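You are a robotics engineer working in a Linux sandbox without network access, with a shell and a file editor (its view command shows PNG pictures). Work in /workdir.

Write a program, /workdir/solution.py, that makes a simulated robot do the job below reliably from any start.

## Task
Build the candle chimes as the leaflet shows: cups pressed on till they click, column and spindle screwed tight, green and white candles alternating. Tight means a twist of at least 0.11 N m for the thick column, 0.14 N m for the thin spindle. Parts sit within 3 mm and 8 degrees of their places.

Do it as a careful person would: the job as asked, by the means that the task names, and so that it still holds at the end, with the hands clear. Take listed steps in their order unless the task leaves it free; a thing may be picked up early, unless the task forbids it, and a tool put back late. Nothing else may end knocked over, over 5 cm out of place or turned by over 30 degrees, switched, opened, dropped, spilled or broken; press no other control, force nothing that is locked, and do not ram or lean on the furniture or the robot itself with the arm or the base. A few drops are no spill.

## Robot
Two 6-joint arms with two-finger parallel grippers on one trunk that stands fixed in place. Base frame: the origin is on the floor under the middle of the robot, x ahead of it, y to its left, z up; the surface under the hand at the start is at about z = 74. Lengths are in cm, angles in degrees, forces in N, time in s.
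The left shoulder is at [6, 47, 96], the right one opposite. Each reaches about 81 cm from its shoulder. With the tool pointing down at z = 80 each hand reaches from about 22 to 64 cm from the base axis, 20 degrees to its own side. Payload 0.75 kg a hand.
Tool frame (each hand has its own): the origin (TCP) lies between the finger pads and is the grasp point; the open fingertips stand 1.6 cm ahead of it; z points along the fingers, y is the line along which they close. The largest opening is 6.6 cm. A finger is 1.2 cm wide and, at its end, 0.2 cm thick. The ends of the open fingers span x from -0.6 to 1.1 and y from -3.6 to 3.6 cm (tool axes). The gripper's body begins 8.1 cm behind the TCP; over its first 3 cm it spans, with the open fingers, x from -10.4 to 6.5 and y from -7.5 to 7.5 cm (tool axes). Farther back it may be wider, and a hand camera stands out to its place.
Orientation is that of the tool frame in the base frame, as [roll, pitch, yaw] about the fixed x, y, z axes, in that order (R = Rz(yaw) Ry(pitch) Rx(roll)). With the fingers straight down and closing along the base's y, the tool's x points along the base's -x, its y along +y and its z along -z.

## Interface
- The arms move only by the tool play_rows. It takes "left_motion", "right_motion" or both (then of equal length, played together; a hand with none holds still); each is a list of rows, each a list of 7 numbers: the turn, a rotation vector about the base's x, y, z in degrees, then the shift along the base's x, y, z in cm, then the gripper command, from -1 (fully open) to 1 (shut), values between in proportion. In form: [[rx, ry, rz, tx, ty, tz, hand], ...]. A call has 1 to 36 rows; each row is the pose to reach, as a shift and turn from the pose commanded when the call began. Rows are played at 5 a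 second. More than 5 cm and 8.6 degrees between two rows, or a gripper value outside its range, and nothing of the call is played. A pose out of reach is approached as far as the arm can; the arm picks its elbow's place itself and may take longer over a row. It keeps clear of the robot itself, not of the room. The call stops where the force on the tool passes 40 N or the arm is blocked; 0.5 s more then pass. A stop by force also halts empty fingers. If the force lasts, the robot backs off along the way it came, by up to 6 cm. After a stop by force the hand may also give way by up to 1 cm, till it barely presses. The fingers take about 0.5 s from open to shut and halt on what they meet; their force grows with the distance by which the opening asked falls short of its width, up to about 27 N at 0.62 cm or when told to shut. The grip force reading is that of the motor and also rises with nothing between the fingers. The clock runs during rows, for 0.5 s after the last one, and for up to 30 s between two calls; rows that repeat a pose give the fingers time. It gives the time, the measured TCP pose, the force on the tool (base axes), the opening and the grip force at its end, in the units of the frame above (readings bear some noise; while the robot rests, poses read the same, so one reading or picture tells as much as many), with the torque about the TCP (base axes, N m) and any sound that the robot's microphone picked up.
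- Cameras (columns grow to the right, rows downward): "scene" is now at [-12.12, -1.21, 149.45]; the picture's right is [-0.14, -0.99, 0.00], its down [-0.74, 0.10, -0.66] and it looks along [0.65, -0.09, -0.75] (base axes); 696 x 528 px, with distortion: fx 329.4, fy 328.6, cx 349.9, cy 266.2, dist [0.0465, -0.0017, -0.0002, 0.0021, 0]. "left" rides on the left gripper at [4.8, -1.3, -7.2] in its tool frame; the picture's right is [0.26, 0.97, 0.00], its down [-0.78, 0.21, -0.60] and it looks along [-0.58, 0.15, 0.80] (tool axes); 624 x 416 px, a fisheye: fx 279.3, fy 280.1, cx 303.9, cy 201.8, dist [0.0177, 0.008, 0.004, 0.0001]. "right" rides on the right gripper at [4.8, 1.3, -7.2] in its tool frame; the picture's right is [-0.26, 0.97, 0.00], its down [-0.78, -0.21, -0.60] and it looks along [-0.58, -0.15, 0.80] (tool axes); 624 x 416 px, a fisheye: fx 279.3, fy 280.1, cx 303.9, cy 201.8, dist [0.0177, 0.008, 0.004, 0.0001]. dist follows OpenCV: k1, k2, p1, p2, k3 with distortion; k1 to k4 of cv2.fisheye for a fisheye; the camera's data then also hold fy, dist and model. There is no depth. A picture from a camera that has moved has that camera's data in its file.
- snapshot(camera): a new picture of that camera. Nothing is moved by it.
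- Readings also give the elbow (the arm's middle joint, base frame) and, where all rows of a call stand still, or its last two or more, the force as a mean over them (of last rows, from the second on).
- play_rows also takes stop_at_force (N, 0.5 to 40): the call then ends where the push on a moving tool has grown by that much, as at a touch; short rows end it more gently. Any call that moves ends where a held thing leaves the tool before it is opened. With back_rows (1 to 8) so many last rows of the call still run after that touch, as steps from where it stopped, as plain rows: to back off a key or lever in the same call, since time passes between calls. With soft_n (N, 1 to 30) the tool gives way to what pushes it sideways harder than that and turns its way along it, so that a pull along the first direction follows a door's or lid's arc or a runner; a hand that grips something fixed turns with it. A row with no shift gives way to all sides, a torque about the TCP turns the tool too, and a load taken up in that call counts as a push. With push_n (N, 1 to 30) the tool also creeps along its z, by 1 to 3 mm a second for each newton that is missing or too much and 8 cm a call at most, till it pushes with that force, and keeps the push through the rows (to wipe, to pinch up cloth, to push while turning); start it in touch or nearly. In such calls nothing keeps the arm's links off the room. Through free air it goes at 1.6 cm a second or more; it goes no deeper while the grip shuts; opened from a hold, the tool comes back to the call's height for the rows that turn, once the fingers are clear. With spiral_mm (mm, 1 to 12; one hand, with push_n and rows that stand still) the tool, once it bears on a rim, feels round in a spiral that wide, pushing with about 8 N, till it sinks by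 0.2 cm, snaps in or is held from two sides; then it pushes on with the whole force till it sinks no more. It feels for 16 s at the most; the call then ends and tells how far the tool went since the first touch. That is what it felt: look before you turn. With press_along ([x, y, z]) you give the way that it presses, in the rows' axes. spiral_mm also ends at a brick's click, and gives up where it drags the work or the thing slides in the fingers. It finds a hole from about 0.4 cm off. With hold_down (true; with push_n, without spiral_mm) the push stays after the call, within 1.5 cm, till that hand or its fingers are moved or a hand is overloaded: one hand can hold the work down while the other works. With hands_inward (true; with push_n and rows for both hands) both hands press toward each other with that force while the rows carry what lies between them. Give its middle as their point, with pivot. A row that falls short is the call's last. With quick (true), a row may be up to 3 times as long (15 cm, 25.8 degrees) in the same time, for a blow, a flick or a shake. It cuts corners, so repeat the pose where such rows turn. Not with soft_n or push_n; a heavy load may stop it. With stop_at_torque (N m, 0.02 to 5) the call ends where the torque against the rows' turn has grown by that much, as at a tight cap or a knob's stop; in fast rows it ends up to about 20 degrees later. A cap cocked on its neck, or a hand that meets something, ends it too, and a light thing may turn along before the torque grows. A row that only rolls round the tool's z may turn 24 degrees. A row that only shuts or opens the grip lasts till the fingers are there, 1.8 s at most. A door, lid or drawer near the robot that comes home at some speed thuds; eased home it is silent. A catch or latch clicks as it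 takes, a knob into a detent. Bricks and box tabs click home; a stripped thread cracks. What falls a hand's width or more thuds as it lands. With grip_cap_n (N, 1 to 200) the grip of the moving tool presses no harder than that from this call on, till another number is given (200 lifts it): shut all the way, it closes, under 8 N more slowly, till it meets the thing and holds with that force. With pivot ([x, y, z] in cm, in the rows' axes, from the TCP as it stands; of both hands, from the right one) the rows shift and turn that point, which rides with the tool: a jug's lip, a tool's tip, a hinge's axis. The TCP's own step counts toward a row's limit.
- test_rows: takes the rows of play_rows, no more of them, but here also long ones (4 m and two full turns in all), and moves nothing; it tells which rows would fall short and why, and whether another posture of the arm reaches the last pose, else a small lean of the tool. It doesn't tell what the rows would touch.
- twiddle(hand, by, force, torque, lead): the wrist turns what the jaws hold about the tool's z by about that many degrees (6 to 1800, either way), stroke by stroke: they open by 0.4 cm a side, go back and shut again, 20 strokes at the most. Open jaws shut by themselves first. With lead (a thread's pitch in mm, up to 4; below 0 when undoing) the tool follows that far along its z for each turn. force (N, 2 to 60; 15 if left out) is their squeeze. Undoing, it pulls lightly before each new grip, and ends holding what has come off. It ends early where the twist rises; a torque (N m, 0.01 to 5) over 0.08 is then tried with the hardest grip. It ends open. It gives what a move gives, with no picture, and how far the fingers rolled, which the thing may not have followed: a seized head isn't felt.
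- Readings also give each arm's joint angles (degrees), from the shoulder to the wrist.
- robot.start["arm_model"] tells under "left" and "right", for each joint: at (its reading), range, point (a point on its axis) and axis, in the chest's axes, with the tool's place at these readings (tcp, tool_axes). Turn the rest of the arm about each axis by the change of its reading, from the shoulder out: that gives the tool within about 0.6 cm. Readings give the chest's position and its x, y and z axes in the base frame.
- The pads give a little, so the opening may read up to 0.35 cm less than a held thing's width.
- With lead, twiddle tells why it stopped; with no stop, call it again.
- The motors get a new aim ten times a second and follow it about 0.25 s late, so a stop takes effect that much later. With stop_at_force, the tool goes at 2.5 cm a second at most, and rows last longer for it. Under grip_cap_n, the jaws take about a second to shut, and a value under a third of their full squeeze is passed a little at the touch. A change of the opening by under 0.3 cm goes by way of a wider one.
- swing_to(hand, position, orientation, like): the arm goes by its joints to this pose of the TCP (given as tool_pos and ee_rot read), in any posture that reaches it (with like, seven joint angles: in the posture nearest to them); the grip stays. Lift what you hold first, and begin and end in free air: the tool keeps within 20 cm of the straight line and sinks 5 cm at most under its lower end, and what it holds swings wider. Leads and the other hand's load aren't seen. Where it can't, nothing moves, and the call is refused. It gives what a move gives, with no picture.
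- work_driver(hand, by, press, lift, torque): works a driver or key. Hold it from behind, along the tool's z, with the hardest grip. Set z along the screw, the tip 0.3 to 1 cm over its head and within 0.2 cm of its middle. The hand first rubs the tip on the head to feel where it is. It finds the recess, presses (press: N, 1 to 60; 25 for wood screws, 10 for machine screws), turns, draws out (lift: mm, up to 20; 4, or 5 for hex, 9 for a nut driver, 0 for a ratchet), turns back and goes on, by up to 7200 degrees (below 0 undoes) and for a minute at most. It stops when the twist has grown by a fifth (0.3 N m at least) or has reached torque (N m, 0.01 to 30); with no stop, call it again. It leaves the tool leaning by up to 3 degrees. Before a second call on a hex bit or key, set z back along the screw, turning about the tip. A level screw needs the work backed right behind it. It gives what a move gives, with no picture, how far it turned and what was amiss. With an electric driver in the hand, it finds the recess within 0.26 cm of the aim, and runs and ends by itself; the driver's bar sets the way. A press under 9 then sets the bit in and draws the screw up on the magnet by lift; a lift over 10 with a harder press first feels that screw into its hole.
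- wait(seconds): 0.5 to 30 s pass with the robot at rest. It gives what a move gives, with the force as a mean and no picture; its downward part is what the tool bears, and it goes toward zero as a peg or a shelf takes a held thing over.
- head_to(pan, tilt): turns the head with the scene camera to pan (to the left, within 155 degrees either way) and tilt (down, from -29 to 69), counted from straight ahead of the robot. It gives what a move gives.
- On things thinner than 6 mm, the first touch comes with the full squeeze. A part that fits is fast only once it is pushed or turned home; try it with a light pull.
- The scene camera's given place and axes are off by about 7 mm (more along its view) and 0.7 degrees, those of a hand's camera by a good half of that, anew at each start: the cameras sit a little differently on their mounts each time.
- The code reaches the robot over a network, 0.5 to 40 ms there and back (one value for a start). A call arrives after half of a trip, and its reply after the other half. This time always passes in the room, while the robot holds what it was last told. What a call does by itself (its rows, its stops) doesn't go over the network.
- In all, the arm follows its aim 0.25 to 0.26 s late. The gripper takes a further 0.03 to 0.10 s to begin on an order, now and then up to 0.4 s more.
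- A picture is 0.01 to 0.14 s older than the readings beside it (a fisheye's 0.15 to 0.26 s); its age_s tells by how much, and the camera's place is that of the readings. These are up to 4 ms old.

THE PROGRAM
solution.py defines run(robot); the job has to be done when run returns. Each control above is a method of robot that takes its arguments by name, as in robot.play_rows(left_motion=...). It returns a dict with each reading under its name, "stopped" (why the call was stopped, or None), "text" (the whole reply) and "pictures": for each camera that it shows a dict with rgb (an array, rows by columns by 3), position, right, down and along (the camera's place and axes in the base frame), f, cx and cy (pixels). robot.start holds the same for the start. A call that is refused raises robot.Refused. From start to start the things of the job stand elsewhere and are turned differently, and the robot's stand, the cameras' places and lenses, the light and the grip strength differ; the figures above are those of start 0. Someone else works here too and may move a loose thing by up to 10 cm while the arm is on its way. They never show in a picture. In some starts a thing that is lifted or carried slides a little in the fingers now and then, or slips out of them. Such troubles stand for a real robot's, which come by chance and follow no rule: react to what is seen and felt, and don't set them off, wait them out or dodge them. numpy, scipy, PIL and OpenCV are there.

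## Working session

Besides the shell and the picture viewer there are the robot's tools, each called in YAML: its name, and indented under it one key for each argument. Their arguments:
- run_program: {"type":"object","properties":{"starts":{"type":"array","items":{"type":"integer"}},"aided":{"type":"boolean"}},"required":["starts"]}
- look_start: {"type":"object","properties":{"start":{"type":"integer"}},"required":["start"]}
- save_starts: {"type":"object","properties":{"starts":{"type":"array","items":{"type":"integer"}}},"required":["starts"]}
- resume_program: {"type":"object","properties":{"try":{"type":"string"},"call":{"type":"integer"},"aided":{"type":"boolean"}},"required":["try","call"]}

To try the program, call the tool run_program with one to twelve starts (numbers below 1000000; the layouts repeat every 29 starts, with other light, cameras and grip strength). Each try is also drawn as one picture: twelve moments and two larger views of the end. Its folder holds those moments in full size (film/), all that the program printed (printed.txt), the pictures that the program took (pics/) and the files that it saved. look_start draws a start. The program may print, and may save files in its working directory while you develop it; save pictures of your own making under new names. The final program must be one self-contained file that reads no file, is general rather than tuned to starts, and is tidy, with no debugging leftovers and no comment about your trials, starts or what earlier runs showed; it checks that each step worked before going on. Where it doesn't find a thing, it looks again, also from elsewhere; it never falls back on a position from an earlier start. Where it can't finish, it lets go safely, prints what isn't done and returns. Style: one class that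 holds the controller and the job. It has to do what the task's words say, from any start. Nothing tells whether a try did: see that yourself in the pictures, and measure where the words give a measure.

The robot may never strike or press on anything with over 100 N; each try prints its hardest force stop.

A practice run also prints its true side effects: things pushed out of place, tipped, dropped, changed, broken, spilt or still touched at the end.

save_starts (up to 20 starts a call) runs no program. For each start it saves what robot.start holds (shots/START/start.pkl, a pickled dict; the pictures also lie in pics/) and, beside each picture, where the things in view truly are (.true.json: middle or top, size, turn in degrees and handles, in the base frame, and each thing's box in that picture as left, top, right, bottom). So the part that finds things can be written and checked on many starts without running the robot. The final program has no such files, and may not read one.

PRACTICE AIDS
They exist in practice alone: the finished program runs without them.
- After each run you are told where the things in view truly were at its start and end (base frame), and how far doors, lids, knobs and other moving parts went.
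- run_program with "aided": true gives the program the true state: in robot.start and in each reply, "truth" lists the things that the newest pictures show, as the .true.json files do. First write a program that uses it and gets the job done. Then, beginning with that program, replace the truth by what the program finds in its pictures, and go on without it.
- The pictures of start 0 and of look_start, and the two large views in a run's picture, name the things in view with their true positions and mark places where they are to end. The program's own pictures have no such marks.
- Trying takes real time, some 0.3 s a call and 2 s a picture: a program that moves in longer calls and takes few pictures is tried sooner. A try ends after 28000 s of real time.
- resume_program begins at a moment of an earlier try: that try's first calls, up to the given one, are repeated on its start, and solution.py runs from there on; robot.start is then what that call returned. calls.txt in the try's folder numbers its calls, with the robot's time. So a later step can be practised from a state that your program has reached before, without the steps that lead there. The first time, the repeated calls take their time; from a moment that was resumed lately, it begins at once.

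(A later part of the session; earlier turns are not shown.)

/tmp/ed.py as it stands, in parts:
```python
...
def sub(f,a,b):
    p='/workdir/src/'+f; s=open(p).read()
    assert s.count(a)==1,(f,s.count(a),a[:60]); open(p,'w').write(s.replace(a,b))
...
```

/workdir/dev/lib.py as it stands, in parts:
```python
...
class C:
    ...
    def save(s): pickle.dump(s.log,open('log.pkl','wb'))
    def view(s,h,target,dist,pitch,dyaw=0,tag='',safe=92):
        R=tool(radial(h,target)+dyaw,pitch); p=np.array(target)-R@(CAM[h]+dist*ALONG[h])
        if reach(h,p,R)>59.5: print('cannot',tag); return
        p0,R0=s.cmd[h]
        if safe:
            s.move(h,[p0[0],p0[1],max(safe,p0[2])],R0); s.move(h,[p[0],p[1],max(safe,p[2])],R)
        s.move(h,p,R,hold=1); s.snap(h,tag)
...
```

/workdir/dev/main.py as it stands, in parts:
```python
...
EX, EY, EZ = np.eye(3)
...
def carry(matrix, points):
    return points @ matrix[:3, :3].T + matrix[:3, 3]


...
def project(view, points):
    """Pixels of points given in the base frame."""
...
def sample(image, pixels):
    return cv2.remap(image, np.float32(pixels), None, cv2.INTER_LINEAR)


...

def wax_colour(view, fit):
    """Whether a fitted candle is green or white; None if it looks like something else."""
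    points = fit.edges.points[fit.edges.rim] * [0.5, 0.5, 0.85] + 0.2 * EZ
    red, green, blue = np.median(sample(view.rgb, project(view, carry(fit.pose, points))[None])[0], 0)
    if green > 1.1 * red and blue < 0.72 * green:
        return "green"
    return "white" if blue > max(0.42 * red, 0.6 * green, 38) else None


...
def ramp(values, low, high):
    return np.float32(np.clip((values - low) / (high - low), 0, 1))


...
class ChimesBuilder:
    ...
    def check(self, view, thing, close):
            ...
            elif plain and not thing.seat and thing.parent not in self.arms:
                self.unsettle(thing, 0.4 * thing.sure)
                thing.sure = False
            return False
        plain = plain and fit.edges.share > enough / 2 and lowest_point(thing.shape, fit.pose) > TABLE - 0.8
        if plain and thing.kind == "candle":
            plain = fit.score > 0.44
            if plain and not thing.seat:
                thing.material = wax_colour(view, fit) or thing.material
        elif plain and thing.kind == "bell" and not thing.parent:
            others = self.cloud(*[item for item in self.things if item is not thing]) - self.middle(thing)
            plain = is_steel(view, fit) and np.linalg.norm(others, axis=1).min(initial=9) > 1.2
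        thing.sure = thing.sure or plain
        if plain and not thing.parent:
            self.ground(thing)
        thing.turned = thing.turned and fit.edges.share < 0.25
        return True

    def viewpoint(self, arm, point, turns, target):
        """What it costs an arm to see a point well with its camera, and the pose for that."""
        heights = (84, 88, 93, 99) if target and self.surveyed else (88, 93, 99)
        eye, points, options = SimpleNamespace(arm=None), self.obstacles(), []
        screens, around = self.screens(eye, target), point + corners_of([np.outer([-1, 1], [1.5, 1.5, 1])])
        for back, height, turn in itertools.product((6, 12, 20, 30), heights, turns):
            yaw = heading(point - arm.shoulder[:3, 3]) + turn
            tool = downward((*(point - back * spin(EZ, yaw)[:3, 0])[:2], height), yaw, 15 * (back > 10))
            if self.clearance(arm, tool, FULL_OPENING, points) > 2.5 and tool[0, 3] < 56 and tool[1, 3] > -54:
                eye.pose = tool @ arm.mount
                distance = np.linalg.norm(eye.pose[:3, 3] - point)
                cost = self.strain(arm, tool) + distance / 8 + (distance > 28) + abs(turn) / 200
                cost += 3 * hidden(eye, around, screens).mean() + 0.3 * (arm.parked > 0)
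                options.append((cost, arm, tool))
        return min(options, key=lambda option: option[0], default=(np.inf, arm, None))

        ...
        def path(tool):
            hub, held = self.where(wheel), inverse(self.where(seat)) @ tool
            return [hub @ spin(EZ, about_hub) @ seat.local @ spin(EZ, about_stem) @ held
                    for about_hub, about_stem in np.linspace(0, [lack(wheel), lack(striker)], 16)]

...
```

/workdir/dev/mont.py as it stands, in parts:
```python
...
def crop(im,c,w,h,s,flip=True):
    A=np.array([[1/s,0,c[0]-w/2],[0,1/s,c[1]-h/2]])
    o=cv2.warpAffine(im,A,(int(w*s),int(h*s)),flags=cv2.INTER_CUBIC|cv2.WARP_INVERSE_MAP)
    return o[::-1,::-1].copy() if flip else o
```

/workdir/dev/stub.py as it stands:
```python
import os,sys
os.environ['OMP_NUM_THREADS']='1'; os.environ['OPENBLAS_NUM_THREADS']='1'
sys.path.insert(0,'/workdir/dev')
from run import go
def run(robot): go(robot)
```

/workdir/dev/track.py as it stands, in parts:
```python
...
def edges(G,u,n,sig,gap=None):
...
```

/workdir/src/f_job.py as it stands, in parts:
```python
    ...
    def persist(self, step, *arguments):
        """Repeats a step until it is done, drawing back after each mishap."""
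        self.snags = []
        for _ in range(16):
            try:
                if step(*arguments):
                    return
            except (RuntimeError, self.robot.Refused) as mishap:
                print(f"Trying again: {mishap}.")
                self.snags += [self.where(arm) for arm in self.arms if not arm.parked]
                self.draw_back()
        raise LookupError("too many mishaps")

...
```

View /workdir/m.png

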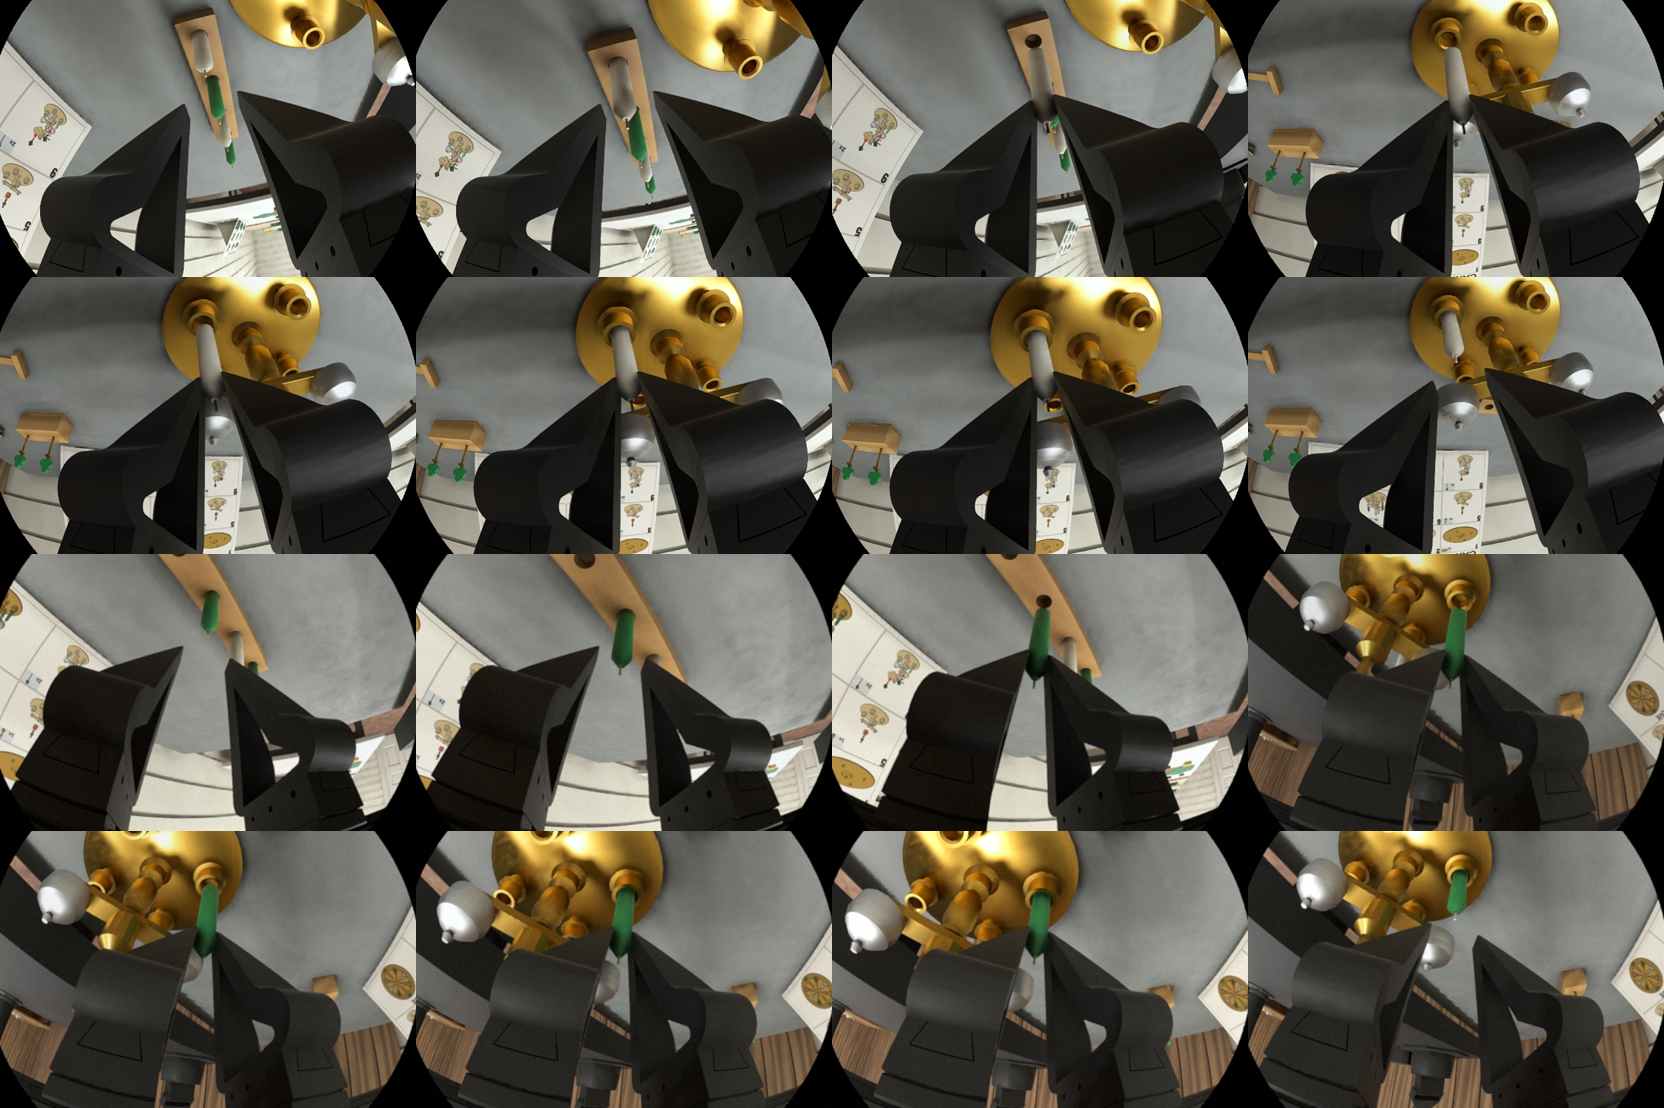

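```bash
cd /workdir; python3 - <<'E'
from PIL import Image
import numpy as np
ims=[]
for n,box in (('434_right',(280,100,400,270)),('436_right',(260,120,400,300)),('440_right',(280,130,400,280)),('457_left',(300,60,420,200)),('459_left',(280,60,420,200)),('463_left',(280,60,420,210))):
    im=Image.open(f'runs/060_start205/pics/{n}.png').convert('RGB')
    a=np.array(im.crop(box)).astype(int)
    g=(a[...,1]>1.15*a[...,0]+4)
    print(n,np.median(a[g],0),np.percentile(a[g][:,2]/a[g][:,1],[10,50,90]).round(2))
    ims.append(im.crop(box).resize(((box[2]-box[0])*2,(box[3]-box[1])*2)))
o=Image.new('RGB',(sum(i.width for i in ims),360));x=0
for i in ims:o.paste(i,(x,0));x+=i.width
o.save('m.png')
E
sed -n 40,75p src/b_filter.py
```

```text
434_right [42. 85. 46.] [0.48 0.54 0.64]
436_right [41. 83. 46.] [0.51 0.55 0.65]
440_right [ 49. 100.  60.] [0.54 0.59 0.77]
457_left [40. 78. 42.] [0.46 0.53 0.61]
459_left [34. 64. 34.] [0.47 0.53 0.58]
463_left [35. 65. 33.] [0.39 0.52 0.59]
        arm = SimpleNamespace(name=name, side=side, shoulder=pose(shoulder), aim=None,
                              in_step=False, opening=FULL_OPENING, parked=0, trail=np.zeros((2, 6)))
        # Errors of the joints' zeros, their sag under load, the arm's stand, the camera's mount,
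        # and a remainder at the tool that fades as the arm moves on.
        arm.deviations = np.r_[1.5, 0.7, 1.0, 3.0, 3.0, 3.0, 0, 0.04, 0.08, 0, 0.3, 0,
                               [0.4] * 3, [0.5] * 3, [0.3] * 3, [0.35] * 3, [0.15] * 3, [0.06] * 3]
        arm.slots = self.new_slots(arm.deviations)
        arm.mount = pose((4.81, 1.27 * side, -7.22))
        picture = self.robot.start["pictures"][name]
        arm.mount[:3, :3] = (inverse(self.read_pose(arm)) @ self.given_pose(picture))[:3, :3]
        return arm

    def new_thing(self, kind, number):
        """A thing is found once it has been sighted, and sure once a hand has seen it closely."""
        thing = SimpleNamespace(name=f"{kind} {number + 1}", kind=kind, **vars(PARTS[kind]),
                                shape=SHAPES[kind], slots=self.new_slots(np.zeros(6)), parent=None,
                                local=np.eye(4), found=False, sure=False, turned=False, seat=None,
                                tight=False, relays=0, misses=0)
        if kind == "candle":
            thing.material = ("green", "white")[number % 2]
        return thing

    @staticmethod
    def lineage(thing):
        """A thing and all the things that it rides on."""
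        while hasattr(thing, "kind"):
            yield thing
            thing = thing.parent

    def riders(self, item):
        return [thing for thing in self.kit if thing.parent is item]

    @property
    def things(self):
        """The things whose places are known."""
        return [thing for thing in self.kit if all(item.found for item in self.lineage(thing))]
```

View /workdir/m.png

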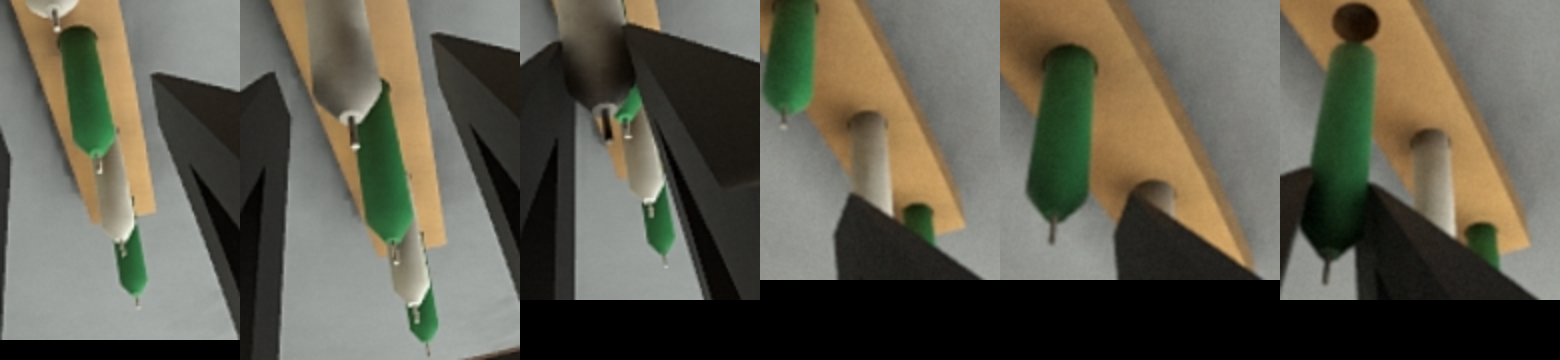

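```bash
cd /workdir; cp -r src dev/src_060; cat dev/ed.py; grep -n "wax_colour\|\.material" dev/*.py | grep -v main.py | cut -c1-200; python3 - <<'E'
import sys; sys.path.insert(0,'dev')
from ed import *
sub('a_head.py','''def wax_colour(view, fit):
    """Whether a fitted candle is green or white; None if it looks like something else."""
    points = fit.edges.points[fit.edges.rim] * [0.5, 0.5, 0.85] + 0.2 * EZ
    red, green, blue = np.median(sample(view.rgb, project(view, carry(fit.pose, points))[None])[0], 0)
    if green > 1.1 * red and blue < 0.72 * green:
        return "green"
    return "white" if blue > max(0.42 * red, 0.6 * green, 38) else None
''','''def greenness(view, fit):
    """How green a fitted candle looks, from 0 to 1."""
    points = fit.edges.points[fit.edges.rim] * [0.5, 0.5, 0.85] + 0.2 * EZ
    red, green, blue = np.median(sample(view.rgb, project(view, carry(fit.pose, points))[None])[0], 0)
    return ramp(green / (max(red, blue) + 2), 1, 1.5)
''')
sub('b_filter.py','''            thing.material = ("green", "white")[number % 2]
''','''            thing.material, thing.greenness = (("green", 0.6), ("white", 0.4))[number % 2]
''')
sub('e_find.py','''                thing.material = wax_colour(view, fit) or thing.material
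''','''                thing.greenness += 0.4 * fit.edges.share * (greenness(view, fit) - thing.greenness)
                self.sort_candles()
''')
sub('e_find.py','''    def viewpoint(self''','''    def sort_candles(self):
        """Shares out the colours of the loose candles anew, by how green each has looked so far."""
        loose = [thing for thing in self.kit if thing.kind == "candle" and not thing.seat]
        colours = sorted(thing.material for thing in loose)
        for thing, colour in zip(sorted(loose, key=lambda thing: -thing.greenness), colours):
            thing.material = colour

    def viewpoint(self''')
E
sh dev/build.sh; export OMP_NUM_THREADS=1; timeout 500 python3 dev/mock.py 2 | tail -5
```

```text
import re,sys
def sub(f,a,b):
    p='/workdir/src/'+f; s=open(p).read()
    assert s.count(a)==1,(f,s.count(a),a[:60]); open(p,'w').write(s.replace(a,b))
def fn(f,name,new):
    """replace a method/function by name"""
    p='/workdir/src/'+f; s=open(p).read()
    m=re.search(r'^( *)(@\w+\n *)?def '+name+r'\(.*?(?=^\1(?:def |@|# ----)|^\S|\Z)',s[:],re.S|re.M)
    i=re.search(r'^( *)(@\w+\n *)?def '+name+r'\(',s,re.M); ind=i.group(1)
    rest=s[i.end():]; e=re.search(r'\n\n+(?='+ind+r'(def |@|# ----)|\S)',rest)
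    end=i.end()+(e.start() if e else len(rest.rstrip('\n')))
    open(p,'w').write(s[:i.start()]+new.strip('\n')+s[end:])
dev/mock.py:45:    main.wax_colour=lambda v,f: next(t.material for t in s.things if np.allclose(s.where(t),f.pose))
dev/sym.py:32:        t=next(t for t in s.kit if t.kind==kind and not t.found and (kind!='candle' or t.material==mat)); t.found=t.sure=True; t.local=P; return t
The chimes are built.
2 31s sim 679 calls 478 {'park': 58, 'cross': 226, 'settle': 71, 'line': 93, 'grip': 55, 'rise': 63, 'x': 22, 'roll': 87} cupR20 fooR0 cupR0 cupL10 cupL10 cupR10 colL0 barR0 spiR0 belR0 belR10 canR20 canL30 canL20 canL20 wheR0 strR20 strR20
```

```bash
cd /workdir; sed -i 's/main.wax_colour=lambda v,f: next(t.material for/main.greenness=lambda v,f: next(t.material=="green" for/' dev/mock.py; python3 - <<'E'
import sys; sys.path.insert(0,'dev')
from ed import *
sub('f_job.py','except (RuntimeError, self.robot.Refused) as mishap','except (RuntimeError, ValueError, self.robot.Refused) as mishap')
from PIL import Image
import glob
fs=sorted(glob.glob('runs/060_start212/pics/*.png'))[-36::4]
W,H=416,277
im=Image.new('RGB',(W*3,H*3))
for i,f in enumerate(fs): im.paste(Image.open(f).resize((W,H)),(i%3*W,i//3*H))
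im.save('m.png')
E
sh dev/build.sh; cp dev/stub.py solution.py
```

```text
(no output)
```

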